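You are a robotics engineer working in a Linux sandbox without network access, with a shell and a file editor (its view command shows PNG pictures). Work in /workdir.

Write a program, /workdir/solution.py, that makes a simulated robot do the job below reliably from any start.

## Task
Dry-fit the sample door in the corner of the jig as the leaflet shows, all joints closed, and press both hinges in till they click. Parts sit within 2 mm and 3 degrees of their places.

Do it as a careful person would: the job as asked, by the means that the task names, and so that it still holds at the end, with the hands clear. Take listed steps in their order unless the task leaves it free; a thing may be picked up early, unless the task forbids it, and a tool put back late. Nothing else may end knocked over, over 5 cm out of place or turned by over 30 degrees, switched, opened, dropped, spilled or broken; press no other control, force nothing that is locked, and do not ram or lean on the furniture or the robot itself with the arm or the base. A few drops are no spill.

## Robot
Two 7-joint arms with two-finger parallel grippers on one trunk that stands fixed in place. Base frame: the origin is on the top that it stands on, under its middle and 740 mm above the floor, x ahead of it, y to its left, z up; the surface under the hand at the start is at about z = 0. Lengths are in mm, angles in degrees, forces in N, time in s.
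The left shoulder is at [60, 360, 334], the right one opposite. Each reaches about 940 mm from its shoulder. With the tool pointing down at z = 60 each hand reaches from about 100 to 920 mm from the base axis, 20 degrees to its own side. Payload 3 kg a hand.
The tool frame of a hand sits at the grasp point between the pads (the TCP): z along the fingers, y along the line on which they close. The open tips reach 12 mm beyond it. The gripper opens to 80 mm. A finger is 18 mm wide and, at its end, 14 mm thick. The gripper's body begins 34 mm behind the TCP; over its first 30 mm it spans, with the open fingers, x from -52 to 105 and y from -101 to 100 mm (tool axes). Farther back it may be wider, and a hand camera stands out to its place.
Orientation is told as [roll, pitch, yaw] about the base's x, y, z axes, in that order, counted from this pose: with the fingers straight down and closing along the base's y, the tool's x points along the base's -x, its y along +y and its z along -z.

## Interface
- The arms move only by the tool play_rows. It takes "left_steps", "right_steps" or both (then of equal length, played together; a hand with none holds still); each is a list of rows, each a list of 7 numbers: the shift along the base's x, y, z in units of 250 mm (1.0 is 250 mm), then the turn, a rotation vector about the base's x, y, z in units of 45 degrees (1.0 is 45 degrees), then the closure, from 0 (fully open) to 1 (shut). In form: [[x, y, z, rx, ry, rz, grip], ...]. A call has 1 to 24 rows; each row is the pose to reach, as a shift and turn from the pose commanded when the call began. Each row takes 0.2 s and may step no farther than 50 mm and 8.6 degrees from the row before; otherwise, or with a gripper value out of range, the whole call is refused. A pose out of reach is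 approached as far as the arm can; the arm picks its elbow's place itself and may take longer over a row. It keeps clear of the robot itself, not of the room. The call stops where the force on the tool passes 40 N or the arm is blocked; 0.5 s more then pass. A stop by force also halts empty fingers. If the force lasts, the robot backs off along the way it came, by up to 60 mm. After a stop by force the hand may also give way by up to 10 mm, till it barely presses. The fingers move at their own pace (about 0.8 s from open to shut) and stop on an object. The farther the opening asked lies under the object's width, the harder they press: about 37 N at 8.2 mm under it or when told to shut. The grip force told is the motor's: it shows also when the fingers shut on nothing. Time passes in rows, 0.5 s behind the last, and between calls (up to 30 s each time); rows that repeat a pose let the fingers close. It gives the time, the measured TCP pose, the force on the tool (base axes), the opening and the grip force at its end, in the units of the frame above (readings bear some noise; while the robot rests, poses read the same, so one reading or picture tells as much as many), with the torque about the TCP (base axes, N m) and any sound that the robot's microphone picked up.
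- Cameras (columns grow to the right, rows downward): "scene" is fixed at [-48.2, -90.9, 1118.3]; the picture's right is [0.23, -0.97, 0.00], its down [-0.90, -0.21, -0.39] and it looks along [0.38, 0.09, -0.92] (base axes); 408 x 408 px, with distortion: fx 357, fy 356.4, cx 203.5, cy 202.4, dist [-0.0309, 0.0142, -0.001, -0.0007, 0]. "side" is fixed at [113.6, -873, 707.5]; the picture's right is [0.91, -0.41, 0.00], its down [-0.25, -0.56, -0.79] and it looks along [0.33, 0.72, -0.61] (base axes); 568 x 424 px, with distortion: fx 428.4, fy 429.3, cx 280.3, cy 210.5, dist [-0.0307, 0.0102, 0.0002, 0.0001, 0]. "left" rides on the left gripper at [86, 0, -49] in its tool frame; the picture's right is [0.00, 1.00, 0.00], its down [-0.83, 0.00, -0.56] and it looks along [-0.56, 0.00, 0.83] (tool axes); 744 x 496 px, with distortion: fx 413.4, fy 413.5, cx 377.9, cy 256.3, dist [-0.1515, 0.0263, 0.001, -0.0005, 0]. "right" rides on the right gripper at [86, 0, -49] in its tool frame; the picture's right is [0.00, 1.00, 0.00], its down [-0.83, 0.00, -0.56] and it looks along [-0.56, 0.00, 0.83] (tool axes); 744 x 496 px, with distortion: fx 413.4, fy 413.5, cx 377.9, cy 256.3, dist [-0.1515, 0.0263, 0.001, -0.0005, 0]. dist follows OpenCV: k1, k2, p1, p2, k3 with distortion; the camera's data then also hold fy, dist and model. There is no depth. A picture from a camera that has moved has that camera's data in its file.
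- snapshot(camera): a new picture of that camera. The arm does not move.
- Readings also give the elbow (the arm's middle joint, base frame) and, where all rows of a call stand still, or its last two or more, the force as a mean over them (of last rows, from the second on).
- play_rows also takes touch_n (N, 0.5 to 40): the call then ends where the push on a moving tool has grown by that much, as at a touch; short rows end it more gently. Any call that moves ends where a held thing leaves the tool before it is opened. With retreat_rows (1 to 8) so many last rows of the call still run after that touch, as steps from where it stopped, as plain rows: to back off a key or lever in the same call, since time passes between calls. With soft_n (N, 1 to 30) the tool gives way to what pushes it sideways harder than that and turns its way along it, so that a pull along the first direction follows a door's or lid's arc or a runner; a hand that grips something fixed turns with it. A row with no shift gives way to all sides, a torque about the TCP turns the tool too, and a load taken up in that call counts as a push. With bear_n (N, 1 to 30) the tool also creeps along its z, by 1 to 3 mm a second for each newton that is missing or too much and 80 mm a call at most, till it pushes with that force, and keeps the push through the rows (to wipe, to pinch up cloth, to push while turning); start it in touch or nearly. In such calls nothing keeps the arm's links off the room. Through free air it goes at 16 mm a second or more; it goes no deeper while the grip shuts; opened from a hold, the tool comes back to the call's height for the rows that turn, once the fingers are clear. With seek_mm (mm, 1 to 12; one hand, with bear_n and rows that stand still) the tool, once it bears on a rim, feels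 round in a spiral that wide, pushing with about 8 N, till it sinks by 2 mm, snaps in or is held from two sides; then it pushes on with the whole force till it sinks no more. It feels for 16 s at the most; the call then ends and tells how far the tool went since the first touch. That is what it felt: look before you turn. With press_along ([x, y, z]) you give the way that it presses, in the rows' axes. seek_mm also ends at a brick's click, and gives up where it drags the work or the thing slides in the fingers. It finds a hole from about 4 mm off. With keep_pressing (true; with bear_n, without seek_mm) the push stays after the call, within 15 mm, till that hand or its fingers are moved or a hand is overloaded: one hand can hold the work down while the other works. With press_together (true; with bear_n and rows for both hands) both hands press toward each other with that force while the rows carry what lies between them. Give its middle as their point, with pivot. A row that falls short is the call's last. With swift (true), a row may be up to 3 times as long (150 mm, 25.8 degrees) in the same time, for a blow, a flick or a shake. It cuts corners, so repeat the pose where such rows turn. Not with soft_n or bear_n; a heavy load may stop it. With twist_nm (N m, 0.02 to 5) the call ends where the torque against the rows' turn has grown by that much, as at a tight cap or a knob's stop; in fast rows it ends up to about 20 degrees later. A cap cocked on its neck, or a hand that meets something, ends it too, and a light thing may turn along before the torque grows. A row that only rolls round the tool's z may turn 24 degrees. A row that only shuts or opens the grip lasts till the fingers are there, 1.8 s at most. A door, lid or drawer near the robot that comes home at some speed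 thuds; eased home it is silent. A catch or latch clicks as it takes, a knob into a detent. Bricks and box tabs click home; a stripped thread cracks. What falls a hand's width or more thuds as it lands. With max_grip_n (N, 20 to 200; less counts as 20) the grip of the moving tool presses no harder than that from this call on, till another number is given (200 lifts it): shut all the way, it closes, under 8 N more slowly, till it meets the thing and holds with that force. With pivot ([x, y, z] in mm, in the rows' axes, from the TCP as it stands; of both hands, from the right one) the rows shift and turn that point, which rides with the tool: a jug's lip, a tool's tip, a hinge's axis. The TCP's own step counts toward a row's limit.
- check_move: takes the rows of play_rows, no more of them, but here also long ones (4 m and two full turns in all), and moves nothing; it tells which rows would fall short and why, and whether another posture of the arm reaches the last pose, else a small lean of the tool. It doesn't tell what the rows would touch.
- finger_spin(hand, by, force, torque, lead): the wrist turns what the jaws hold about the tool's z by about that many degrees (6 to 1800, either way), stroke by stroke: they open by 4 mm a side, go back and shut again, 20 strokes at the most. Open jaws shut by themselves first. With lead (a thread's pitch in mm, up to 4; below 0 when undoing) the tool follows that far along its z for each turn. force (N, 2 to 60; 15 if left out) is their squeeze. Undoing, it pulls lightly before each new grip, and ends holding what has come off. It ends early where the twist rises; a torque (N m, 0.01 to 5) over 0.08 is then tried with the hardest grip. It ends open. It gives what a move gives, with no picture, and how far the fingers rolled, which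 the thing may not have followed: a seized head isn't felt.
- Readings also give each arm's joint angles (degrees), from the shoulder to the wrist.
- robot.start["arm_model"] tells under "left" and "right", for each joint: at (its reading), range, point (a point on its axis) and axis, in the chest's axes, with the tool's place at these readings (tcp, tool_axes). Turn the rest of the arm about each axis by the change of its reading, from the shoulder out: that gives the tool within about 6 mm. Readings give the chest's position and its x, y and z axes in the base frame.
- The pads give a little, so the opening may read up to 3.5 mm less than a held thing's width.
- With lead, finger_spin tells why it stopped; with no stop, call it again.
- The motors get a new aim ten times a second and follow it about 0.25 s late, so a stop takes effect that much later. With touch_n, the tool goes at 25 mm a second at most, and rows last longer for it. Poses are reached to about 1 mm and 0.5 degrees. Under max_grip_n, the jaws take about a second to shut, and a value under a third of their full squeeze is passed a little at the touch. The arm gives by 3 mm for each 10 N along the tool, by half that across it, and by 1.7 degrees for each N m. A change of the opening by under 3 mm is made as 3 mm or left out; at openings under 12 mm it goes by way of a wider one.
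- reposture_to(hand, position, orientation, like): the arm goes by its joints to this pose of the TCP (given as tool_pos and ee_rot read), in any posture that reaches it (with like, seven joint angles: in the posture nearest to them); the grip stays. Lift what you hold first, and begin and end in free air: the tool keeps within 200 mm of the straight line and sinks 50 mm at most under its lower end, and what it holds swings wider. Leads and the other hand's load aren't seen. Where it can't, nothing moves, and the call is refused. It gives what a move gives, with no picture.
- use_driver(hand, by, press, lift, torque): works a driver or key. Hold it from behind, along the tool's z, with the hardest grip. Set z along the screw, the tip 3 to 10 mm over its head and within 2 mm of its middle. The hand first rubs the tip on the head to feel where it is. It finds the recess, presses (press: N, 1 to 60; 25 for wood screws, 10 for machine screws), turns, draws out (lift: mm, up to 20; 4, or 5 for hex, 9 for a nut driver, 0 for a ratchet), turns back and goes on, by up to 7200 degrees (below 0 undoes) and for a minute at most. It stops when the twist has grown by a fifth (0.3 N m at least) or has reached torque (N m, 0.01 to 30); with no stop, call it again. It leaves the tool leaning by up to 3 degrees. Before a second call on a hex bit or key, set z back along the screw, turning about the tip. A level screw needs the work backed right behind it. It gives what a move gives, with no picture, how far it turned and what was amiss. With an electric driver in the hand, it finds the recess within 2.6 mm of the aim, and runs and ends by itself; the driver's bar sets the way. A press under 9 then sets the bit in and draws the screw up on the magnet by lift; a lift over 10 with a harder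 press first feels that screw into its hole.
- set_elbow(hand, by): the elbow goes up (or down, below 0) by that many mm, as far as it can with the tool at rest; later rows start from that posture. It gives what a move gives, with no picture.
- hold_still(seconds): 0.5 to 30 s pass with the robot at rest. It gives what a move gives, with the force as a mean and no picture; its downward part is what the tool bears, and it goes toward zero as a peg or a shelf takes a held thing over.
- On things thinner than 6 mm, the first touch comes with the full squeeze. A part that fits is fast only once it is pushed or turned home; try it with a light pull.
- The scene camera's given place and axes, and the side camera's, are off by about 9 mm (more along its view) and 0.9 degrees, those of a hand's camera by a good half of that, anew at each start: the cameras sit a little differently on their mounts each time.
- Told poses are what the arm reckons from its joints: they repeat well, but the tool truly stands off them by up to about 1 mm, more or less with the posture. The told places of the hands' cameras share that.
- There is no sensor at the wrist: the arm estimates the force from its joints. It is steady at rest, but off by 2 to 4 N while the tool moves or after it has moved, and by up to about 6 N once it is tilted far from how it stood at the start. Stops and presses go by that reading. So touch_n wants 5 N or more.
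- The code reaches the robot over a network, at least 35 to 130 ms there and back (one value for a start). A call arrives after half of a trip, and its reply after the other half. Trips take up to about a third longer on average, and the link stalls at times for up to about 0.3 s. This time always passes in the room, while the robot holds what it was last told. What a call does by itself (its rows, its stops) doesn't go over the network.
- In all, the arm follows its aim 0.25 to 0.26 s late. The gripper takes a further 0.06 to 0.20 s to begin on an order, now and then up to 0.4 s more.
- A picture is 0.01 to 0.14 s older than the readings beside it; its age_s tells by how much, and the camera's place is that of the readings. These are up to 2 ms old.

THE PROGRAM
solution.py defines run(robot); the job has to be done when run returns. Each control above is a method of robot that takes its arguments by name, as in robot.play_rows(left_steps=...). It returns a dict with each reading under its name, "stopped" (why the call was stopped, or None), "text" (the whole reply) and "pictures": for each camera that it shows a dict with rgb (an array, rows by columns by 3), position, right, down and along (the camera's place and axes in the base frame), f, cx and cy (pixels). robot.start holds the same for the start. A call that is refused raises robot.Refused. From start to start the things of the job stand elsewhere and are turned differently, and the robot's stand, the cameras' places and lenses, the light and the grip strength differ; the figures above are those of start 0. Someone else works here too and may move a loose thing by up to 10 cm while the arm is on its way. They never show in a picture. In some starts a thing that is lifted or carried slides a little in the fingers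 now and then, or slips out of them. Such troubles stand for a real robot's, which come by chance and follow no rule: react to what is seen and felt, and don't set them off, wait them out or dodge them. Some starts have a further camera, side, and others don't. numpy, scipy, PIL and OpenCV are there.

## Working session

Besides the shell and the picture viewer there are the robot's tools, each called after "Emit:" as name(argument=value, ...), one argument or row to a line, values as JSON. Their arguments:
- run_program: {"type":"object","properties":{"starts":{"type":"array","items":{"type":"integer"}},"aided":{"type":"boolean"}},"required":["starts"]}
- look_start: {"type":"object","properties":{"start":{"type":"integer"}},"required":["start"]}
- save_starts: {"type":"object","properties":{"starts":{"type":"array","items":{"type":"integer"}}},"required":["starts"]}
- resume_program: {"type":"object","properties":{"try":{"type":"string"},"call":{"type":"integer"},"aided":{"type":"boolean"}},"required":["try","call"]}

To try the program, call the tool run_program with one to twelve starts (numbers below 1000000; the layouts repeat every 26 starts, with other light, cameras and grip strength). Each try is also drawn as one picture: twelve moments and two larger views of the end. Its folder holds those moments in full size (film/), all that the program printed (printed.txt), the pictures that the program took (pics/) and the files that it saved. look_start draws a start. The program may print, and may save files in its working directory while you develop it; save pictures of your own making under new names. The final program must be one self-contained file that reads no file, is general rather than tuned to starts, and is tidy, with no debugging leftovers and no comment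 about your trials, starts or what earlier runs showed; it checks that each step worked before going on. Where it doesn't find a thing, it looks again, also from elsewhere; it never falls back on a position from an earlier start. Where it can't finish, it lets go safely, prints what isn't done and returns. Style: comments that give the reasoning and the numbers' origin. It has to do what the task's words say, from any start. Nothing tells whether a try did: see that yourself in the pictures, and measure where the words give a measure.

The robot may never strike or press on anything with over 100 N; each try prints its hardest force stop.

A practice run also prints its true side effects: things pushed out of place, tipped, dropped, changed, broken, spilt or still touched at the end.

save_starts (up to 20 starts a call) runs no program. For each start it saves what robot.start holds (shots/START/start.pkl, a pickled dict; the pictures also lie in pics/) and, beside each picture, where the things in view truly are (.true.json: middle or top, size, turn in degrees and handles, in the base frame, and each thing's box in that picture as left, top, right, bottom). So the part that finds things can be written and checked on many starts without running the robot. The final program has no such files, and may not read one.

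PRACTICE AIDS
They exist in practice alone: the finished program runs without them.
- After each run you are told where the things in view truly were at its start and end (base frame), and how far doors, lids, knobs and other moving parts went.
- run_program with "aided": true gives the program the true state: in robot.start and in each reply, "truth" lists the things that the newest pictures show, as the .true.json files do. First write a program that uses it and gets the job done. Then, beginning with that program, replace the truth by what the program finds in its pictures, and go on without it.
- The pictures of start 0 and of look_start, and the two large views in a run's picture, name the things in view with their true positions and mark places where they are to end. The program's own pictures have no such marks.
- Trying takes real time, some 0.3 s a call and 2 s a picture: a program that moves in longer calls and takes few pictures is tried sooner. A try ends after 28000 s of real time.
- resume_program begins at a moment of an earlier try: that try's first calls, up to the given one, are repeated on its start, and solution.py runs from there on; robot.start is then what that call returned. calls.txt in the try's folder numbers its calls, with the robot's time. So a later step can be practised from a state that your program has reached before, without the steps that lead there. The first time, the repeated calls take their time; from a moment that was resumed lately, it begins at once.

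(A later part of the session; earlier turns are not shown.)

View /tmp/l.png

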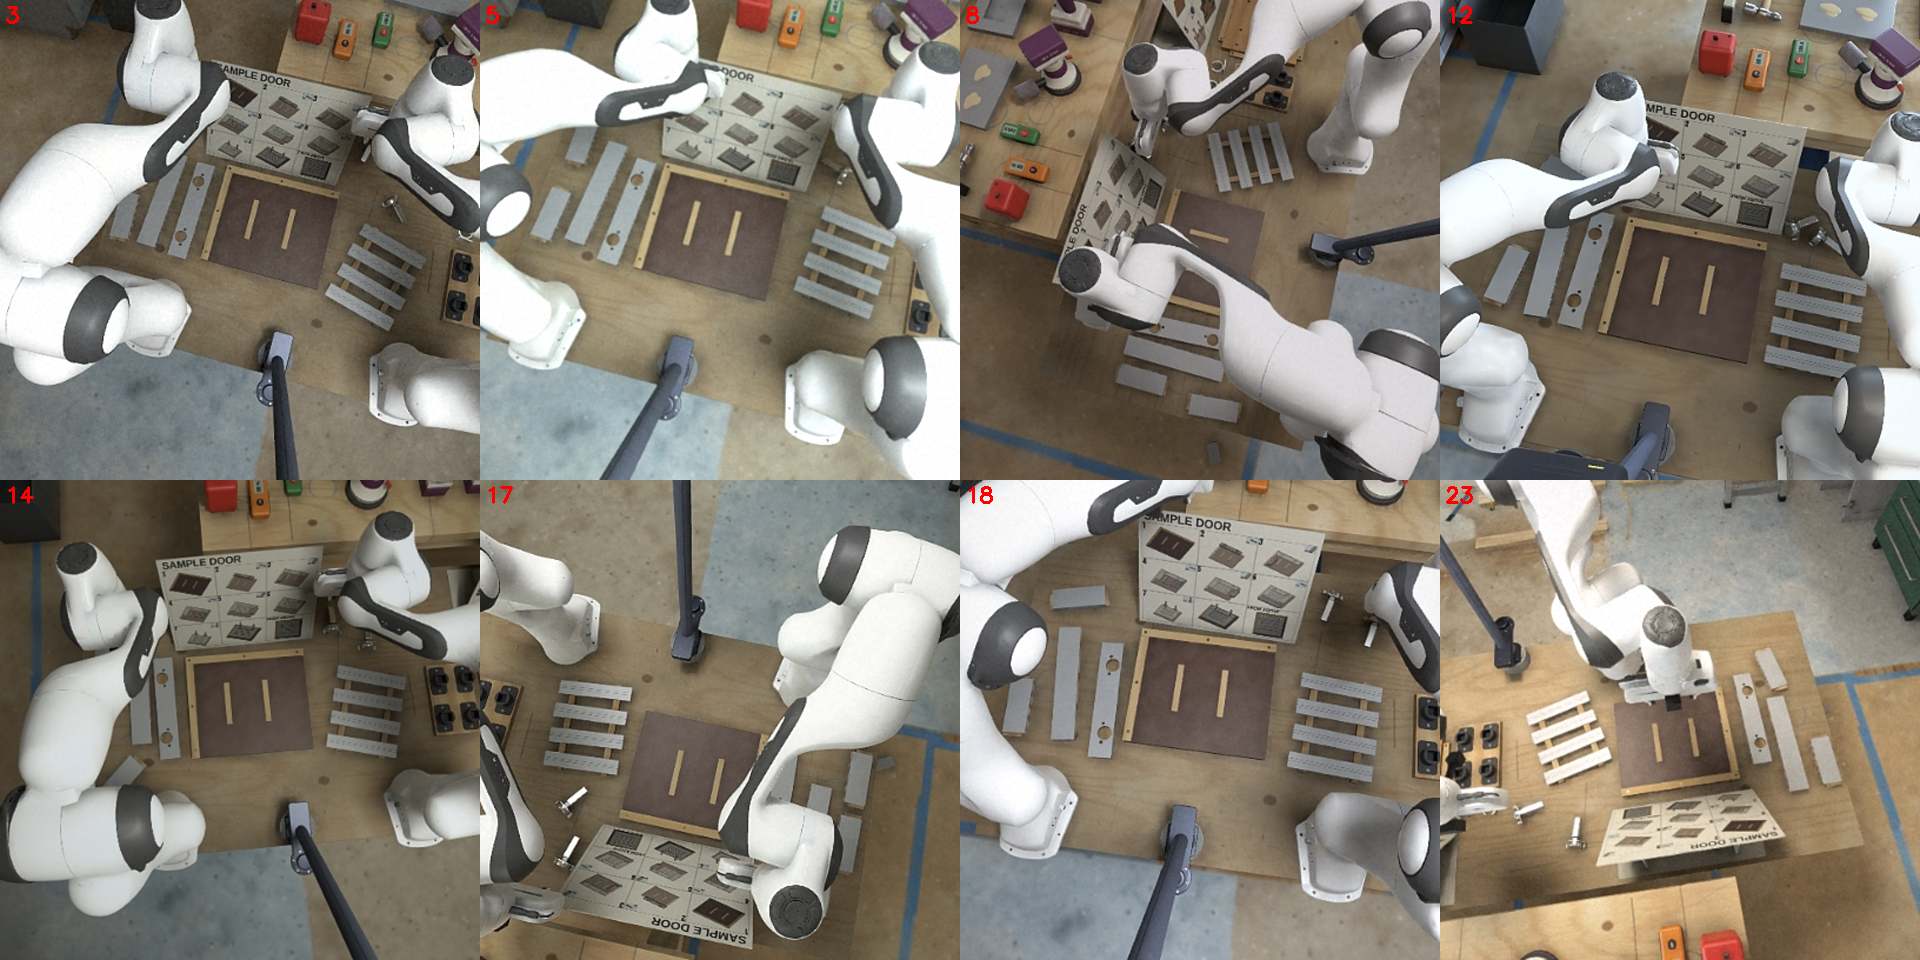

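```bash
cd /workdir && ls dev runs && wc -l dev/p*.py && cat dev/p0_head.py dev/p1_motion.py
```

```text
dev:
build.sh
calib0.py
dbg.py
dry.py
drylib.py
ed.py
explib.py
he0_left.npy
he0_right.npy
kin0.py
kin1.py
mkres.py
mont.py
mz.py
off.py
off2.py
p0_head.py
p1_motion.py
p2_vision.py
p3_things.py
p4_shop.py
p5_job.py
truth.py

runs:
003_start23
004_start0
005_start0
006_start14
007_start0
008_start0
009_start0
010_start0
011_start0
012_start0
   17 dev/p0_head.py
  382 dev/p1_motion.py
  306 dev/p2_vision.py
   82 dev/p3_things.py
  335 dev/p4_shop.py
  465 dev/p5_job.py
 1587 total
import itertools
import math

import cv2
import numpy as np
from scipy.ndimage import map_coordinates
from scipy.optimize import least_squares
from scipy.spatial.transform import Rotation


class Trouble(Exception):
    """A step did not go as planned; whoever catches it looks again or gives up."""



class OutOfReach(Trouble):
    """No arm has a posture for what was asked; nothing has moved."""

# ---------------------------------------------------------------------------------------------
# Rotations
# ---------------------------------------------------------------------------------------------

def turn(axis, degrees):
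    """Rotation matrix (or a stack of them) about x, y or z (0, 1, 2)."""
    cos, sin = np.cos(np.radians(degrees)), np.sin(np.radians(degrees))
    i, j = (axis + 1) % 3, (axis + 2) % 3
    out = np.zeros(np.shape(degrees) + (3, 3))
    out[..., axis, axis] = 1
    out[..., i, i] = out[..., j, j] = cos
    out[..., j, i], out[..., i, j] = sin, -sin
    return out


def apply(rot, vec):
    return np.einsum("...ij,...j->...i", rot, vec)


def vec(*values):
    return np.array(values, float)


def wrap(degrees, period=360.0):
    return (degrees + period / 2) % period - period / 2


UP = vec(0, 0, 1)
TOOL_DOWN = np.diag([-1.0, 1.0, -1.0])      # the tool's axes at roll = pitch = yaw = 0


def tool_axes(yaw, pitch=0.0, roll=0.0):
    """The fingers close across the heading `yaw` and the camera looks along it. A positive
    pitch leans the wrist forward along the heading."""
    return turn(2, yaw) @ turn(1, pitch) @ turn(0, roll) @ TOOL_DOWN


class Pose:
    """A rigid placement: origin `p` and axes `R` (columns) in a parent frame."""

    def __init__(self, p, R):
        self.p, self.R = np.array(p, float), np.array(R, float)

    @staticmethod
    def flat(x, y, z, yaw):
        return Pose((x, y, z), turn(2, yaw))

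    def __call__(self, points):
        return np.asarray(points, float) @ self.R.T + self.p

    def __mul__(self, other):
        return Pose(self(other.p), self.R @ other.R)

    def inverse(self):
        return Pose(-self.R.T @ self.p, self.R.T)

    def shifted(self, by):
        return Pose(self.p + by, self.R)

    @property
    def yaw(self):
        return math.degrees(math.atan2(self.R[1, 0], self.R[0, 0]))


# ---------------------------------------------------------------------------------------------
# Arms
# ---------------------------------------------------------------------------------------------

# Link vectors with all joints at zero (arm straight up), worked out from robot.start["arm_model"]:
# shoulder to elbow, elbow to wrist, wrist to TCP. The joints turn about z, y, z, y, z, y, z.
UPPER_ARM, FOREARM, HAND = vec(82.5, 0, 316), vec(-82.5, 0, 384), vec(-88, 0, 207)
TIP = 12.0                                  # the finger tips lie this far beyond the TCP
FINGER_WIDTH, FINGER_THICK = 18.0, 14.0
FULL_GAP = 80.0
NO_LOAD = np.zeros((0, 3))

# Balls that cover an arm: (link, x, y, z, radius). Links 0 to 3 count from the shoulder, 4 from
# the elbow, 5 from the wrist, 7 from the TCP. The hand's come from the robot's description.
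BALLS = np.array([
    (0, 0, 0, -270, 80), (0, -70, 0, -270, 80), (0, 0, 0, -180, 60), (0, 0, 0, -110, 60),
    (1, 0, 62, 0, 62), (1, 0, -62, 0, 62), (1, 0, 0, 0, 60), (2, 0, 0, 90, 60),
    (2, 0, 0, 160, 58), (2, 0, 0, 230, 58), (3, 82, 55, 316, 58), (3, 82, -55, 316, 58),
    (4, -82, 0, 100, 58), (4, -82, 0, 170, 56), (5, 0, 70, -130, 35), (5, 0, -70, -130, 35),
    (5, 0, 70, -70, 40), (5, 0, -70, -70, 40), (5, 0, 60, 0, 52), (5, 0, -60, 0, 52),
    (7, 0, 0, -235, 48), (7, 0, 0, -185, 48), (7, 0, 0, -130, 50), (7, 0, 70, -66, 33),
    (7, 0, -70, -66, 33), (7, 0, 25, -66, 33), (7, 0, -25, -66, 33), (7, 86, 0, -52, 24),
    (7, 55, 0, -85, 18), (7, -32, 0, -60, 24), (7, -48, -48, -135, 30), (7, 0, 95, -115, 12),
    (7, 0, 46, -14, 12), (7, 0, -46, -14, 12)], float)
BALL_LINK, BALL_AT, BALL_RADIUS = BALLS[:, 0].astype(int), BALLS[:, 1:4], BALLS[:, 4]
FINGER_BALLS = 2                            # the last two: they are meant to come near things
# The camera post stands on the base's origin, with a thicker foot.
POST = np.array([(10, 0, 60, 75)] + [(0, 0, z, 40) for z in range(150, 900, 60)], float)


class Room:
    """What the arms have to keep off. The robot avoids only itself."""

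    def __init__(self):
        self.solids = {}                    # name: convex body as (outward normals, offsets)

    def set_box(self, name, pose, low, high, cuts=()):
        """A box in the frame `pose`, less the half spaces `cuts` (normal, point on the plane)."""
        faces = [(-axis, low) for axis in np.eye(3)] + [(axis, high) for axis in np.eye(3)]
        faces += list(cuts)
        normals = np.array([pose.R @ n / np.linalg.norm(n) for n, _ in faces])
        self.solids[name] = normals, (normals * pose([at for _, at in faces])).sum(1)

    def distance(self, points):
        out = np.full(points.shape[:-1], 500.0)
        for normals, offsets in self.solids.values():
            out = np.minimum(out, (points @ normals.T - offsets).max(-1))
        return out


class Arm:
    """One arm. Long moves go through planned joint postures, since many parts lie so near a
    shoulder that only a folded wrist reaches them; short ones are straight rows. Poses count in
    `frame`, which is the base's until the arm has seen the jig and the jig's from then on."""

    def __init__(self, robot, name, room):
        self.robot, self.name, self.room = robot, name, room
        self.side = 1 if name == "left" else -1
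        self.shoulder = vec(60, 360 * self.side, 334)
        self.signs = vec(-self.side, 1, -self.side, 1, -self.side, 1, -self.side)
        self.low, self.high = np.array(robot.start["arm_model"][name]["range"], float).T
        self.other = None
        self.load = NO_LOAD                 # outline points of what is held, in tool axes
        self.frame = Pose.flat(0, 0, 0, 0)
        self.mount = np.zeros(6)            # the hand camera's error of seat, see View
        self.clicked = False
        self.read(robot.start)
        self.aim = self.pose
        self.parked = self.joints           # where this arm waits while the other one moves
        self.closure = float(np.clip(1 - self.gap / FULL_GAP, 0, 1))

    def read(self, reply):
        roll, pitch, yaw = reply[self.name + "_ee_rot"]
        self.pose = self.frame.inverse() * Pose(reply[self.name + "_tool_pos"], tool_axes(yaw, pitch, roll))
        self.joints = np.array(reply[self.name + "_joint angles"], float)
        self.force = np.array(reply[self.name + "_ft_force"], float) @ self.frame.R
        self.gap = reply[self.name + "_finger_gap"]
        self.clicked |= any(sound in str(reply.get("heard")) for sound in ("snap", "click"))
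        self.reply = reply

    def shift_frame(self, to):
        self.frame, self.aim = self.frame * to, to.inverse() * self.aim
        self.read(self.reply)

    # -- kinematics ---------------------------------------------------------------------------

    def frames(self, joints):
        """Axes and origins of the links 0 to 7 for a stack of postures."""
        angles = joints * self.signs
        axes = [np.broadcast_to(np.eye(3), joints.shape[:-1] + (3, 3))]
        for j in range(7):
            axes.append(axes[-1] @ turn(1 if j % 2 else 2, angles[..., j]))
        shoulder = self.shoulder + 0 * joints[..., :3]
        elbow = shoulder + axes[3] @ UPPER_ARM
        wrist = elbow + axes[4] @ FOREARM
        origins = [shoulder] * 4 + [elbow, wrist, wrist, wrist + axes[6] @ HAND]
        return np.stack(axes, -3), np.stack(origins, -2)

    def tool_at(self, joints):
        axes, origins = self.frames(joints)
        return Pose(origins[7], axes[7])

    def balls(self, joints):
        axes, origins = self.frames(joints)
        return origins[..., BALL_LINK, :] + apply(axes[..., BALL_LINK, :, :], BALL_AT)

    def postures(self, pose):
        """All postures that give a pose, NaN where there is none. The last joint is stepped
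        through its range; it fixes the wrist point, and the rest follows in closed form, with
        two choices at the wrist and two at the shoulder. A row keeps its meaning between poses."""
        pose = self.frame * pose
        q7 = np.arange(self.low[6] + 4, self.high[6] - 3, 4.0) * self.signs[6]
        axes6 = pose.R @ turn(2, -q7)
        reach = pose.p - axes6 @ HAND - self.shoulder
        upper, fore = np.linalg.norm(UPPER_ARM), np.linalg.norm(FOREARM)
        kink = math.asin(UPPER_ARM[0] / upper) - math.asin(FOREARM[0] / fore)
        found = []
        with np.errstate(invalid="ignore", divide="ignore"):
            q4 = np.degrees(kink + np.arccos(((reach ** 2).sum(1) - upper ** 2 - fore ** 2)
                                             / (2 * upper * fore)))
            in4 = turn(1, -q4) @ UPPER_ARM + FOREARM
            in6 = apply(axes6.transpose(0, 2, 1), reach)
            spread = np.arccos(in4[:, 2] / np.hypot(in6[:, 0], in6[:, 2]))
            for wrist in (1, -1):
                q6 = wrap(np.degrees(np.arctan2(-in6[:, 0], in6[:, 2]) + wrist * spread) - 90) + 90
                in5 = apply(turn(1, q6), in6)
                q5 = np.degrees(np.arctan2(-in5[:, 1] / in4[:, 0], in5[:, 0] / in4[:, 0]))
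                m = axes6 @ turn(1, -q6) @ turn(2, -q5) @ turn(1, -q4)
                for s in (1, -1):
                    first = np.c_[np.arctan2(s * m[:, 1, 2], s * m[:, 0, 2]),
                                  s * np.arccos(m[:, 2, 2]),
                                  np.arctan2(s * m[:, 2, 1], -s * m[:, 2, 0])]
                    found.append(np.c_[np.degrees(first), q4, q5, q6, q7] * self.signs)
        return np.vstack(found)

    def clearances(self, joints):
        """Free distance to the robot's own parts, and to the table and the room's solids."""
        balls = self.balls(joints)
        near, far, moving = BALL_LINK <= 2, BALL_LINK >= 5, BALL_LINK >= 2
        own = np.linalg.norm(balls[:, near, None] - balls[:, None, far], axis=-1)
        own = (own - BALL_RADIUS[near, None] - BALL_RADIUS[far]).min((1, 2))
        fixed = np.vstack([POST, np.c_[self.other.balls(self.other.parked), BALL_RADIUS]])
        rest = np.linalg.norm(balls[:, moving, None] - fixed[:, :3], axis=-1)
        rest = (rest - BALL_RADIUS[moving, None] - fixed[:, 3]).min((1, 2))
        room = self.room.distance(balls[:, moving]) - BALL_RADIUS[moving]
        table = (balls[:, moving, 2] - BALL_RADIUS[moving])[:, :-FINGER_BALLS]
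        return np.minimum(own, rest), np.minimum(room.min(1), table.min(1))

    def strain(self, joints):
        """How awkward postures are: near a joint's end or near a collision; inf if impossible."""
        margin = np.minimum(joints - self.low, self.high - joints).min(1)
        out = np.full(len(joints), np.inf)
        ok = margin > 2
        if ok.any():
            own, room = self.clearances(joints[ok])
            cost = (np.maximum(0, 1 - margin[ok] / 16) ** 2 * 12
                    + np.maximum(0, 1 - own / 55) ** 2 * 16
                    + np.maximum(0, 1 - room / 25) ** 2 * 10)
            out[ok] = np.where((own > 5) & (room > 3), cost, np.inf)
        return out

    def choices(self, poses):
        """Postures for the first of some nearby poses from which rows reach the others too,
        as (costs, postures), best first."""
        stack = np.stack([self.postures(pose) for pose in poses])
        swing = np.abs(stack - stack[0]).max((0, 2))
        inside = ((stack > self.low + 2) & (stack < self.high - 2)).all((0, 2)) & (swing < 70)
        if not inside.any():
            return [], []
        stack, swing = stack[:, inside], swing[inside]
        first = stack[0]
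        cost = np.max([self.strain(joints) for joints in stack], 0)
        # An upright elbow and an unfolded wrist leave rows the most freedom.
        cost += (first[:, 2] / 70) ** 2 + (first[:, 4] / 110) ** 2 + (swing / 50) ** 2
        cost += np.abs(first - self.joints).max(1) / 200
        order = np.argsort(cost)[:np.isfinite(cost).sum()]
        return cost[order], first[order]

    def cost(self, poses):
        costs, _ = self.choices(poses)
        return costs[0] if len(costs) else np.inf

    # -- long moves ---------------------------------------------------------------------------

    def leg_costs(self, starts, ends, floor, steps=14):
        """Costs of straight joint moves. Finger tips and load stay above `floor`; with a load
        a low way is the better one, so that a slip is a short fall."""
        share = np.linspace(0, 1, steps)[None, :, None]
        joints = (starts[:, None] * (1 - share) + ends[:, None] * share).reshape(-1, 7)
        own, room = self.clearances(joints)
        axes, origins = self.frames(joints)
        outline = np.vstack([self.load, [(0, 50, TIP), (0, -50, TIP)]])
        points = origins[:, 7, None] + outline @ axes[:, 7].transpose(0, 2, 1)
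        height = points[..., 2].min(1)
        room = np.minimum(room, self.room.distance(points).min(1))
        if len(self.load):
            fixed = np.vstack([POST, np.c_[self.balls(self.joints), BALL_RADIUS][BALL_LINK == 0],
                               np.c_[self.other.balls(self.other.parked), BALL_RADIUS]])
            apart = np.linalg.norm(points[:, :, None] - fixed[:, :3], axis=-1) - fixed[:, 3]
            room = np.minimum(room, apart.min((1, 2)))
        own, room, height = (v.reshape(len(starts), steps) for v in (own, room, height))
        tight = np.maximum(0, 1 - own / 40) ** 2 * 8 + np.maximum(0, 1 - room / 30) ** 2 * 12
        cost = np.abs(ends - starts).max(1) / 100 + tight.mean(1)
        if len(self.load):
            lean = np.degrees(np.arccos(np.clip(axes[:, 7, 2] @ self.aim.R[2], -1, 1)))
            cost += height.mean(1) / 60 + lean.reshape(-1, steps).mean(1) / 30
        # The balls are generous, so a move may begin inside one; it must not get any deeper.
        free = (own.min(1) > 3) & (room.min(1) >= np.minimum(2, room[:, 0])) & (height.min(1) >= floor)
        return np.where(free, cost, np.inf)

    def route(self, goal, floor, tries):
        """Postures to pass on the way to `goal`: none, or up to two drawn at random."""
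        start = self.joints
        direct = self.leg_costs(start[None], goal[None], floor, 40)[0]
        rng = np.random.default_rng(tries)
        if tries == 0 and np.isfinite(direct) and (direct < 2.5 or not len(self.load)):
            return [goal]
        best, way = (direct if tries == 0 else np.inf), [goal]
        for scatter in (8, 20, 40):
            share = rng.uniform(0, 1, (160, 1))
            vias = start + share * (goal - start) + rng.normal(0, scatter, (160, 7))
            vias = np.clip(vias, self.low + 5, self.high - 5)
            out = self.leg_costs(np.tile(start, (160, 1)), vias, floor)
            back = self.leg_costs(vias, np.tile(goal, (160, 1)), floor)
            options = [((out[i] + back[i]) * 0.7, [vias[i]]) for i in range(160)]
            if not np.isfinite(out + back).any():
                pairs = list(itertools.product(np.argsort(out)[:12], np.argsort(back)[:12]))
                middle = self.leg_costs(*(vias[list(k)] for k in zip(*pairs)), floor)
                options = [(out[i] + m + back[j], [vias[i], vias[j]])
                           for (i, j), m in zip(pairs, middle)]
            for cost, stops in sorted(options, key=lambda option: option[0])[:5]:
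                chain = np.array([start, *stops, goal])
                if cost < best and np.isfinite(self.leg_costs(chain[:-1], chain[1:], floor, 40)).all():
                    best, way = cost, stops + [goal]
            if np.isfinite(best):
                return way
        return None

    def travel(self, poses, floor=45.0):
        """Go to the first of `poses`, in a posture that suits the others too. The joint path is
        sent in short pieces, so that the robot has no room to choose a way of its own."""
        outline = np.vstack([self.load, [(0, 50, TIP), (0, -50, TIP)]])
        shunned = []
        for tries in range(6):
            _, goals = self.choices(poses)
            goals = [g for g in goals if all(np.abs(g - bad).max() > 20 for bad in shunned)]
            if not goals:
                break
            lowest = min(floor, self.pose(outline)[:, 2].min() - 3, poses[0](outline)[:, 2].min() - 3)
            way = self.route(goals[0], lowest, tries)
            try:
                for stop in way or ():
                    start = self.joints
                    pieces = max(1, math.ceil(np.abs(stop - start).max() / 45))
                    for k in range(1, pieces + 1):
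                        self.reposture(start + (stop - start) * k / pieces)
                if way:
                    return
            except self.robot.Refused:
                if tries % 2 == 0:
                    continue
            shunned.append(goals[0])
        raise Trouble(f"the {self.name} arm finds no way to {poses[0].p.round()}")

    def reposture(self, joints):
        pose = self.tool_at(joints)
        angles = Rotation.from_matrix(pose.R @ TOOL_DOWN).as_euler("xyz", degrees=True)
        reply = self.robot.reposture_to(hand=self.name, position=pose.p.tolist(),
                                        orientation=angles.tolist(), like=joints.tolist())
        self.read(reply)
        self.aim = self.pose if reply["stopped"] else self.frame.inverse() * pose
        if reply["stopped"]:
            raise Trouble(f"the {self.name} arm was stopped: {reply['stopped']}")

    # -- short moves --------------------------------------------------------------------------

    def play(self, rows, **options):
        rows = [(np.reshape(row, (2, 3)) @ self.frame.R.T).ravel().tolist() + [self.closure] for row in rows]
        try:
            self.read(self.robot.play_rows(**{self.name + "_steps": rows}, **options))
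        except self.robot.Refused as refusal:
            return f"refused: {refusal}"
        return self.reply["stopped"]

    def move(self, goal, step=20.0, settle=0, **options):
        """A straight move, `step` mm a row, then `settle` rows at rest. Returns why it was
        stopped, or None."""
        while True:
            shift = goal.p - self.aim.p
            twist = Rotation.from_matrix(goal.R @ self.aim.R.T).as_rotvec(degrees=True)
            total = max(1, math.ceil(max(np.linalg.norm(shift) / step, np.linalg.norm(twist) / 6)))
            count = min(total, 24 - settle)
            rows = [np.r_[shift / 250, twist / 45] * k / total for k in range(1, count + 1)]
            stopped = self.play(rows + [rows[-1]] * (settle if count == total else 0), **options)
            share = count / total
            if stopped:                     # the commanded pose is then as far on as the tool got
                share = (self.pose.p - self.aim.p) @ shift / max(shift @ shift, 1e-6)
            part = Rotation.from_rotvec(twist * np.clip(share, 0, 1), degrees=True).as_matrix()
            self.aim = Pose(self.aim.p + shift * share, part @ self.aim.R)
            if not stopped and "short" in self.reply["text"]:
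                stopped = "out of reach"
            if stopped and "row's line" not in stopped:
                self.aim = self.pose
            if stopped or count == total:
                return stopped

    def go(self, goal, step=20.0, **options):
        """A straight move through what should be free air."""
        stopped = self.move(goal, step, **options)
        if stopped:
            raise Trouble(f"the {self.name} hand was stopped near {self.pose.p.round()}: {stopped}")

    def set_gap(self, gap, **options):
        self.closure = float(np.clip(1 - gap / FULL_GAP, 0, 1))
        if self.play([np.zeros(6)] * 2, **options):
            self.aim = self.pose
```

```bash
cd /workdir && cat dev/p2_vision.py dev/p3_things.py
```

```text
# ---------------------------------------------------------------------------------------------
# Seeing: known shapes are matched to the edges in the pictures
# ---------------------------------------------------------------------------------------------

CAMERA_AT = vec(86, 0, -49)                 # the hand camera's nominal place in tool axes
CAMERA_AXES = turn(1, -34.2) @ turn(2, 90)  # and its right, down and line of sight
BLUE, RED, ANY = 0, 1, 2                    # what an edge shows in: paint, bare wood, metal


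def corners(low, high):
    return np.array(list(itertools.product(*zip(low, high))), float)


class View:
    """One picture. `mount` is the camera's true seat relative to its told one (mm, degrees, in
    camera axes); all pictures of a camera share that array, so calibrating corrects them all."""

    def __init__(self, picture, arm=None):
        u, _, vt = np.linalg.svd(np.c_[picture["right"], picture["down"], picture["along"]])
        self.told, self.mount, self.arm = Pose(picture["position"], u @ vt), np.zeros(6), arm
        if arm:
            self.told, self.mount = arm.frame.inverse() * self.told, arm.mount
        self.focal = vec(picture["f"], picture.get("fy", picture["f"]))
        self.centre = vec(picture["cx"], picture["cy"])
        self.dist = np.array(picture.get("dist", np.zeros(5)), float)
        self.rgb = cv2.GaussianBlur(np.asarray(picture["rgb"], np.float32), (0, 0), 0.7)
        self.clear = np.zeros(self.rgb.shape[:2], np.uint8)
        self.clear[6:-6, 6:-6] = 1
        for side in (-1, 1) if arm else ():
            # The fingers stand in a hand camera's picture; they flare out towards their roots.
            inner = arm.gap / 2 - 3
            box = np.vstack([corners((-12, inner, -8), (12, inner + 21, TIP + 3)),
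                             corners((-12, inner, -28), (12, inner + 31, -20))]) * (1, side, 1)
            hull = cv2.convexHull(self.project(arm.pose(box)).round().astype(np.int32))
            cv2.fillConvexPoly(self.clear, hull, 0)

    @property
    def camera(self):
        seat = Rotation.from_rotvec(self.mount[3:], degrees=True).as_matrix()
        return self.told * Pose(self.mount[:3], seat)

    def project(self, points):
        camera = self.camera
        local = (points - camera.p) @ camera.R
        x, y = np.moveaxis(local[..., :2] / np.maximum(local[..., 2:], 1), -1, 0)
        r2 = np.minimum(x * x + y * y, 3.0)  # the lens model holds only inside the picture
        k1, k2, p1, p2, k3 = self.dist
        gain = 1 + r2 * (k1 + r2 * (k2 + r2 * k3))
        return np.stack([x * gain + 2 * p1 * x * y + p2 * (r2 + 2 * x * x),
                         y * gain + 2 * p2 * x * y + p1 * (r2 + 2 * y * y)], -1) * self.focal + self.centre

    def sees(self, pixels):
        col = np.clip(pixels[..., 0], 0, self.clear.shape[1] - 1).astype(int)
        row = np.clip(pixels[..., 1], 0, self.clear.shape[0] - 1).astype(int)
        return self.clear[row, col] > 0

    def colours(self, pixels):
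        flat = pixels.reshape(-1, 2)[:, ::-1].T
        values = [map_coordinates(self.rgb[..., c], flat, order=1, mode="nearest") for c in range(3)]
        return np.stack(values, -1).reshape(pixels.shape[:-1] + (3,))

    def warmth(self, points):
        """Log of red over blue at some points: near 0 on the grey paint, 0.5 and more on wood."""
        colours = self.colours(self.project(points)) + 4
        return np.log(colours[..., 0] / colours[..., 2])

    def find_edges(self, points, along, outward, kind, reach):
        """For model points, the nearest marked edge within `reach` pixels across the model's own.
        Paint and wood must be brighter inside; bare metal mirrors anything, so any step counts.
        Returns the edges' pixels, their normals and whether one was found."""
        pixels = self.project(points)
        tangent = self.project(points + along * 0.5) - pixels
        tangent /= np.linalg.norm(tangent, axis=1, keepdims=True) + 1e-9
        normal = tangent[:, ::-1] * (1, -1)
        normal *= np.sign(((self.project(points + outward * 0.5) - pixels) * normal).sum(1) + 1e-9)[:, None]
        offsets = np.arange(-reach - 1.5, reach + 1.51, 0.5)
        line = pixels[:, None] + normal[:, None] * offsets[:, None]
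        profile = sum(self.colours(line + tangent[:, None] * s) for s in (-1.5, 0, 1.5)) / 3
        step = profile[:, :-4] - profile[:, 4:]
        step = np.linalg.norm(step, axis=-1) / 1.7 if kind == ANY else step[..., 2 if kind == BLUE else 0]
        offsets = offsets[2:-2]
        peak = (step[:, 1:-1] >= step[:, :-2]) & (step[:, 1:-1] >= step[:, 2:])
        # On metal the nearest fair step is the likeliest; on paint the top face's is the strongest.
        worth = np.maximum(step[:, 1:-1], 0) ** (0.5 if kind == ANY else 1)
        worth = worth * peak * np.exp(-0.5 * (offsets[1:-1] / reach) ** 2)
        row, best = np.arange(len(points)), worth.argmax(1) + 1
        before, at, after = step[row, best - 1], step[row, best], step[row, best + 1]
        fine = np.clip(0.5 * (before - after) / (before - 2 * at + after - 1e-6), -1, 1)
        found = (worth.max(1) > 0) & (at > 3 + 0.035 * profile[row, best + 2].mean(-1))
        return pixels + normal * (offsets[best] + 0.5 * fine)[:, None], normal, found


class Prism:
    """A convex outline (anticlockwise in x, y) drawn from one height to another."""

    def __init__(self, outline, bottom, top):
        self.outline, self.bottom, self.top = np.array(outline, float), bottom, top
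        run = np.roll(self.outline, -1, 0) - self.outline
        self.sides = np.c_[run[:, 1], -run[:, 0], 0 * run[:, 0]] / np.linalg.norm(run, axis=1)[:, None]
        self.normals = np.vstack([self.sides, UP, -UP])
        self.offsets = np.r_[(self.sides[:, :2] * self.outline).sum(1), top, -bottom]

    @staticmethod
    def box(x0, x1, y0, y1, bottom, top):
        return Prism([(x0, y0), (x1, y0), (x1, y1), (x0, y1)], bottom, top)

    @staticmethod
    def round(x, y, radius, bottom, top, sides=24):
        angle = np.arange(sides) * 2 * math.pi / sides
        return Prism(np.c_[x + radius * np.cos(angle), y + radius * np.sin(angle)], bottom, top)

    def distance(self, points):
        return (points @ self.normals.T - self.offsets).max(-1)

    def hides(self, points, eye, grow):
        """Whether the lines from `points` to `eye` pass through this body, grown by `grow`."""
        start = points @ self.normals.T - self.offsets - grow
        slope = (eye - points) @ self.normals.T
        cross = -start / np.where(np.abs(slope) < 1e-9, 1e-9, slope)
        enter = np.where(slope < 0, cross, 0).max(1)
        return np.maximum(enter, 0) < np.minimum(np.where(slope >= 0, cross, 1).min(1), 1)

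    def edges(self, spacing, rims="tb", uprights=False, sides=None, inward=False):
        """Sample rows: point, direction, the two faces' normals."""
        rows = []
        for i in range(len(self.outline)) if sides is None else sides:
            a, b = self.outline[i], self.outline[(i + 1) % len(self.outline)]
            side = -self.sides[i] if inward else self.sides[i]
            lines = [(np.r_[a, z], np.r_[b, z], face) for rim, z, face in
                     (("t", self.top, UP), ("b", self.bottom, -UP)) if rim in rims]
            if uprights:
                lines.append((np.r_[a, self.bottom], np.r_[a, self.top], self.sides[i - 1]))
            for start, end, face in lines:
                length = np.linalg.norm(end - start)
                count = max(1, round(length / spacing), 4 if length > 14 else 0)
                for share in (np.arange(count) + 1) / (count + 1):
                    rows.append(np.r_[start + share * (end - start), (end - start) / length, side, face])
        return np.array(rows)


class Shape:
    """A thing's bodies and the groups of edges by which it is recognised. The groups named in
    `dark` are darker inside than outside."""

    def __init__(self, kind, bodies, edges, outline_only=False, dark=()):
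        self.kind, self.bodies, self.outline_only = kind, bodies, outline_only
        table = np.vstack(edges)
        self.points, self.along, self.face, self.other_face = (table[:, i:i + 3] for i in (0, 3, 6, 9))
        self.group = np.concatenate([np.full(len(e), i) for i, e in enumerate(edges)])
        self.to_dark = self.face * np.where(np.isin(self.group, dark), -1, 1)[:, None]

    def shown(self, eye):
        """Which samples can be seen from `eye` (in the thing's own frame)."""
        sight = eye - self.points
        first, second = (sight * self.face).sum(1) > 0, (sight * self.other_face).sum(1) > 0
        shown = first != second if self.outline_only else first | second
        for body in self.bodies:
            shown[shown] = ~body.hides(self.points[shown], eye, -0.15)
        return shown

    def samples(self, pose, view, covers=()):
        """Numbers of the samples that a view shows; `covers` are (pose, body) of things in the way.
        An edge that touches one of them counts as hidden too, as a closed joint shows no step."""
        eye = view.camera.p
        shown = self.shown(pose.inverse()(eye)) & view.sees(view.project(pose(self.points)))
        for place, body in covers:
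            back = place.inverse()
            shown[shown] = ~body.hides(back(pose(self.points[shown])), back(eye), 1.5)
        return np.flatnonzero(shown)


ON_TABLE = (20, 20, 0, 0, 0, 10)            # how far a fit may shift (mm) and turn (degrees)


class Fit:
    """The pose at which a shape's edges best meet those in some views.

    `share` is the part of the shown edge samples that lie on an edge, `worst` the same for the
    poorest group. `slack` is how many mm the thing could be off along its worst-seen direction for
    a pixel's error, so it is large if, say, neither end of a board was seen. With `mount`, the
    camera's seat is fitted too."""

    def __init__(self, shape, pose, views, free=ON_TABLE, covers=(), reaches=(9, 5, 3, 2, 2),
                 axes=np.eye(3), mount=None, kind=None):
        free = np.r_[free, (15, 15, 25, 2, 2, 2) if mount is not None else ()]
        loose = np.flatnonzero(free)

        def placed(values):
            change = np.zeros(len(free))
            change[loose] = values
            if mount is not None:
                mount[:] = change[6:]
            spin = Rotation.from_rotvec(axes @ change[3:6], degrees=True).as_matrix()
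            return Pose(pose.p + axes @ change[:3], spin @ pose.R)

        def misses(values):
            at = placed(values)
            gaps = [((view.project(at(shape.points[k])) - pixels) * normal).sum(1)[found]
                    for view, k, pixels, normal, found in matches]
            return np.concatenate(gaps + [values / free[loose]])

        values = np.r_[np.zeros(6), mount if mount is not None else ()][loose]
        for reach in reaches:
            at, matches = placed(values), []
            for view in views:
                k = shape.samples(at, view, covers)
                if len(k):
                    matches.append((view, k, *view.find_edges(
                        at(shape.points[k]), shape.along[k] @ at.R.T, shape.to_dark[k] @ at.R.T,
                        shape.kind if kind is None else kind, reach)))
            result = least_squares(misses, values, loss="cauchy", f_scale=reach / 4, max_nfev=15)
            values = result.x
        self.pose = placed(values)
        # A sample lies on an edge if it is within a pixel of it, or at close range within 0.4 mm.
        near = [np.full(found.sum(), max(1, 0.4 * view.focal[0] / np.linalg.norm(view.camera.p - pose.p)))
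                for view, _, _, _, found in matches]
        good = np.abs(result.fun[:-len(loose)]) < np.concatenate(near + [[]])
        self.shown, self.hits = np.zeros((2, len(shape.points)))
        for _, k, _, _, _ in matches:
            self.shown[k] += 1
        if matches:
            np.add.at(self.hits, np.concatenate([k[found] for _, k, _, _, found in matches]), good)
        self.share = self.hits.sum() / max(self.shown.sum(), 20)
        shown, hits = np.bincount(shape.group, self.shown), np.bincount(shape.group, self.hits)
        self.worst = min(hits[shown > 5] / shown[shown > 5], default=0.0)
        shifts = result.jac[:-len(loose)][good][:, loose < 3]
        self.slack = math.sqrt(4 / max(np.linalg.eigvalsh(shifts.T @ shifts)[0], 1e-3))


class Plan:
    """Edges seen from above: pictures are laid onto level planes and their gradients averaged, so
    that an edge adds up on the plane of its own height. Shapes are then slid over these planes."""

    def __init__(self, views, low, high, cell):
        self.views, self.cell = views, cell
        self.grid = np.stack(np.meshgrid(*(np.arange(a, b, cell) for a, b in zip(low, high)),
                                         indexing="ij"), -1)
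        self.layers, self.channels = {}, {}

    def layer(self, kind, height):
        if (kind, height) not in self.layers:
            points = np.dstack([self.grid, np.full(self.grid.shape[:2], height)])
            parts = []
            for view in self.views:
                pixels = view.project(points).astype(np.float32)
                sight = view.camera.p - points
                weight = view.sees(pixels) * (sight[..., 2] / (sight ** 2).sum(-1) * 400) ** 4
                logs = np.log(cv2.remap(view.rgb, pixels, None, cv2.INTER_LINEAR) + 12)
                # Grey paint stands out from wood by being bluer as well as brighter.
                level = logs @ np.float32([(-0.55, 0, 1), (0.6, 0, 0), (0.3, 0.3, 0.3)][kind])
                level = cv2.GaussianBlur(level, (0, 0), 0.9)
                slope = np.dstack(np.gradient(level))
                slope /= np.linalg.norm(slope, axis=-1, keepdims=True) + 0.025
                parts.append((slope, weight.astype(np.float32)))
            total = sum(weight for _, weight in parts) + 1e-3
            self.layers[kind, height] = [slope * (weight / total)[..., None] for slope, weight in parts]
        return self.layers[kind, height]

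    def channel(self, kind, height, sector, pad):
        """How strongly there is an edge that faces one of 24 directions."""
        key = kind, height, sector % (12 if kind == ANY else 24), pad
        if key not in self.channels:
            normal = np.float32([math.cos(sector * math.pi / 12), math.sin(sector * math.pi / 12)])
            slopes = self.layer(kind, height)
            if kind == ANY:
                across = np.float32([-normal[1], normal[0]])
                value = sum(np.abs(s @ normal) - 0.8 * np.abs(s @ across) for s in slopes)
            else:
                value = -sum(slopes) @ normal
            self.channels[key] = np.pad(value, pad)
        return self.channels[key]

    def search(self, shape, rest, yaws, count):
        """The `count` best places, as (score, pose), for a shape that lies as `rest` does. Every
        group of edges has to show: else a rail would match anywhere along a stile."""
        k, normals = np.arange(len(shape.points)), shape.to_dark @ rest.R.T
        if shape.kind == ANY:
            k = k[shape.shown(rest.inverse()(vec(3, 2, 900))) & (np.abs(shape.along @ rest.R[2]) < 0.8)]
            normals = np.cross(shape.along[k] @ rest.R.T, UP)
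        points = rest(shape.points[k])
        facing = np.degrees(np.arctan2(normals[:, 1], normals[:, 0]))
        heights = np.round(points[:, 2] / 6.2) * 6.2
        pad = int(np.linalg.norm(points[:, :2], axis=1).max() / self.cell) + 2
        groups = [np.flatnonzero(shape.group[k] == g) for g in np.unique(shape.group[k])]
        groups = [members[::math.ceil(len(members) / 24)] for members in groups]
        rows, cols = self.grid.shape[:2]
        best, best_yaw = np.full((rows, cols), -1, np.float32), np.zeros((rows, cols))
        for yaw in yaws:
            steps = np.round((points @ turn(2, yaw).T)[:, :2] / self.cell).astype(int) + pad
            sums = np.zeros((len(groups), rows, cols), np.float32)
            for total, members in zip(sums, groups):
                for i in members:
                    channel = self.channel(shape.kind, heights[i], round((facing[i] + yaw) / 15), pad)
                    total += channel[steps[i, 0]:steps[i, 0] + rows, steps[i, 1]:steps[i, 1] + cols]
                total /= len(members)
            score = 0.65 * sums.mean(0) + 0.35 * sums.min(0)
            better = score > best
            best[better], best_yaw[better] = score[better], yaw
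        found = []
        for _ in range(count):
            at = np.unravel_index(best.argmax(), best.shape)
            found.append((float(best[at]), Pose.flat(*self.grid[at], 0, best_yaw[at]) * rest))
            best[np.linalg.norm(self.grid - self.grid[at], axis=-1) < 25] = -1
        return found


# ---------------------------------------------------------------------------------------------
# The things. All sizes were measured in calibrated hand-camera pictures.
# ---------------------------------------------------------------------------------------------

# The jig's frame has its origin on the table under the inner corner; x runs along the side
# fence (toward the robot), y along the back fence (to the right).
JIG_TOP, BATTEN_TOP, FENCE_TOP = 12.0, 18.6, 22.0
JIG_BODIES = [Prism.box(66, 192, 87, 103, JIG_TOP, BATTEN_TOP),
              Prism.box(66, 192, 202, 218, JIG_TOP, BATTEN_TOP),
              Prism.box(-22, 0, -22, 335, 0, FENCE_TOP), Prism.box(0, 284, -22, 0, 0, FENCE_TOP),
              Prism.box(0, 284, 0, 335, 0, JIG_TOP)]
# Only edges that stand against what lies behind them are used; the board is darker than the table.
JIG = Shape(RED, JIG_BODIES, [
    JIG_BODIES[0].edges(8, "t"), JIG_BODIES[1].edges(8, "t"),
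    JIG_BODIES[2].edges(10, "t", sides=(1,)), JIG_BODIES[3].edges(10, "t", sides=(2,)),
    JIG_BODIES[4].edges(12, "t", sides=(1, 2))], outline_only=True, dark=(4,))

# The leaflet is an A3 card that leans back behind the jig: x along its foot, y up its face.
LEAFLET_BODY = Prism.box(-210, 210, 0, 297, -1, 0)
LEAFLET = Shape(BLUE, [], [LEAFLET_BODY.edges(10, "t", sides=(side,)) for side in (0, 1, 3)])
LEAFLET_SLOPE = 63.0


class Kind:
    """A kind of part: its shape, its bounding box and the ways it may rest on a level face."""

    def __init__(self, name, shape, low, high, rests, laid_out_on=0.0):
        self.name, self.shape, self.rests, self.laid_out_on = name, shape, rests, laid_out_on
        self.low, self.high = vec(*low), vec(*high)
        self.length, self.width, self.thick = self.high - self.low
        self.middle, self.corners = (self.low + self.high) / 2, corners(low, high)
        self.outline = np.vstack([self.middle + (self.corners - self.middle) * (share, 1, 1) for share in (1, 0.5)])
        self.body = Prism.box(low[0], high[0], low[1], high[1], low[2], high[2])


def board(name, length, width, thick, laid_out_on=0.0):
    """A board's frame lies in the middle of its top face, x along it, its groove toward -y."""
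    body = Prism.box(-length / 2, length / 2, -width / 2, width / 2, -thick, 0)
    shape = Shape(BLUE, [body], [body.edges(4, "t", sides=(side,)) for side in range(4)])
    return Kind(name, shape, (-length / 2, -width / 2, -thick), (length / 2, width / 2, 0),
                [Pose.flat(0, 0, thick, 0)], laid_out_on)


BORED_STILE, PLAIN_STILE = board("bored stile", 305, 57, 19), board("plain stile", 305, 57, 19)
RAIL = board("rail", 143, 57, 19)           # without its tenons, which add 9 mm at each end
SLAT = board("slat", 209, 39.5, 6, laid_out_on=12)
DOOR_TOP, PANEL_TOP = JIG_TOP + RAIL.thick, BATTEN_TOP + SLAT.thick

# A hinge's frame: origin under the flange on the cup's axis, z up its arm, dowels toward -y.
CUP_DEPTH, ARM_WIDTH, ARM_MIDDLE, ARM_TOP = 11.5, 17.4, 11.7, 71.7
HINGE_BODIES = [
    Prism([(-7.8, 4.6), (7.8, 4.6), (8.7, 5.5), (8.7, 18), (7.8, 18.9), (-7.8, 18.9), (-8.7, 18),
           (-8.7, 5.5)], 14.7, ARM_TOP),
    Prism([(-31.8, -14.2), (31.8, -14.2), (31.8, 3.3), (16.3, 18), (-16.3, 18), (-31.8, 3.3)], 1.5, 2.7),
    Prism.round(0, 0, 17.4, -9.8, 1.7), Prism.round(-24, -6, 4, -9.3, 1.7, 12),
    Prism.round(24, -6, 4, -9.3, 1.7, 12), Prism.box(-6.9, 6.9, 3.1, 13.2, 2.7, 14.7),
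    Prism.round(0, 0, 14, -CUP_DEPTH, -9.8, 8)]     # arm, flange, cup, dowels, link, the cup's taper


def marking(patch, face):
    """The rim of a flat patch that lies on the x, y plane of the frame `face`."""
    rows = patch.edges(2.5, "t")
    return np.c_[face(rows[:, :3]), rows[:, 3:6] @ face.R.T, rows[:, 9:] @ face.R.T, 0 * rows[:, :3]]


# Besides its outline, a hinge shows a dark pocket in its flange and two dark spots on its arm.
HINGE_SHAPE = Shape(ANY, HINGE_BODIES, [
    np.vstack([HINGE_BODIES[0].edges(4, "tb", sides=(0, 2, 4, 6)), HINGE_BODIES[0].edges(4, "", True)]),
    np.vstack([HINGE_BODIES[1].edges(4), HINGE_BODIES[5].edges(3, "", True)]),
    np.vstack([body.edges(3.5, "b", True) for body in HINGE_BODIES[2:5]]),
    np.vstack([marking(Prism.box(-10.65, 10.65, -12.2, 13.8, 0, 0), Pose.flat(0, 0, 2.7, 0))]
              + [marking(Prism.round(0, z, 3.8, 0, 0, 10), Pose((0, 4.6, 0), turn(0, 90))) for z in (32.6, 55.3)])],
    outline_only=True)
# It rests on the cup's rim and the arm's tip, stands on the cup, or lies on the arm's back.
HINGE = Kind("hinge", HINGE_SHAPE, (-32, -17.4, -CUP_DEPTH), (32, 19, ARM_TOP),
             [Pose((0, 0, z), turn(0, tilt)) for z, tilt in ((17.5, 107.5), (CUP_DEPTH, 0), (18.9, -90))])

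# The bores of one hinge, in the frame of the hinge that sits in them.
BORES = Shape(BLUE, [], [Prism.round(x, y, radius, -12, 0, sides).edges(9, "t", inward=True) for x, y, radius, sides
                         in ((0, 0, 17.75, 48), (-24, -6, 4.35, 12), (24, -6, 4.35, 12))])
SEATS = [Pose((x, 6, 0), np.eye(3)) for x in (-90, 90)]     # on the bored stile
```

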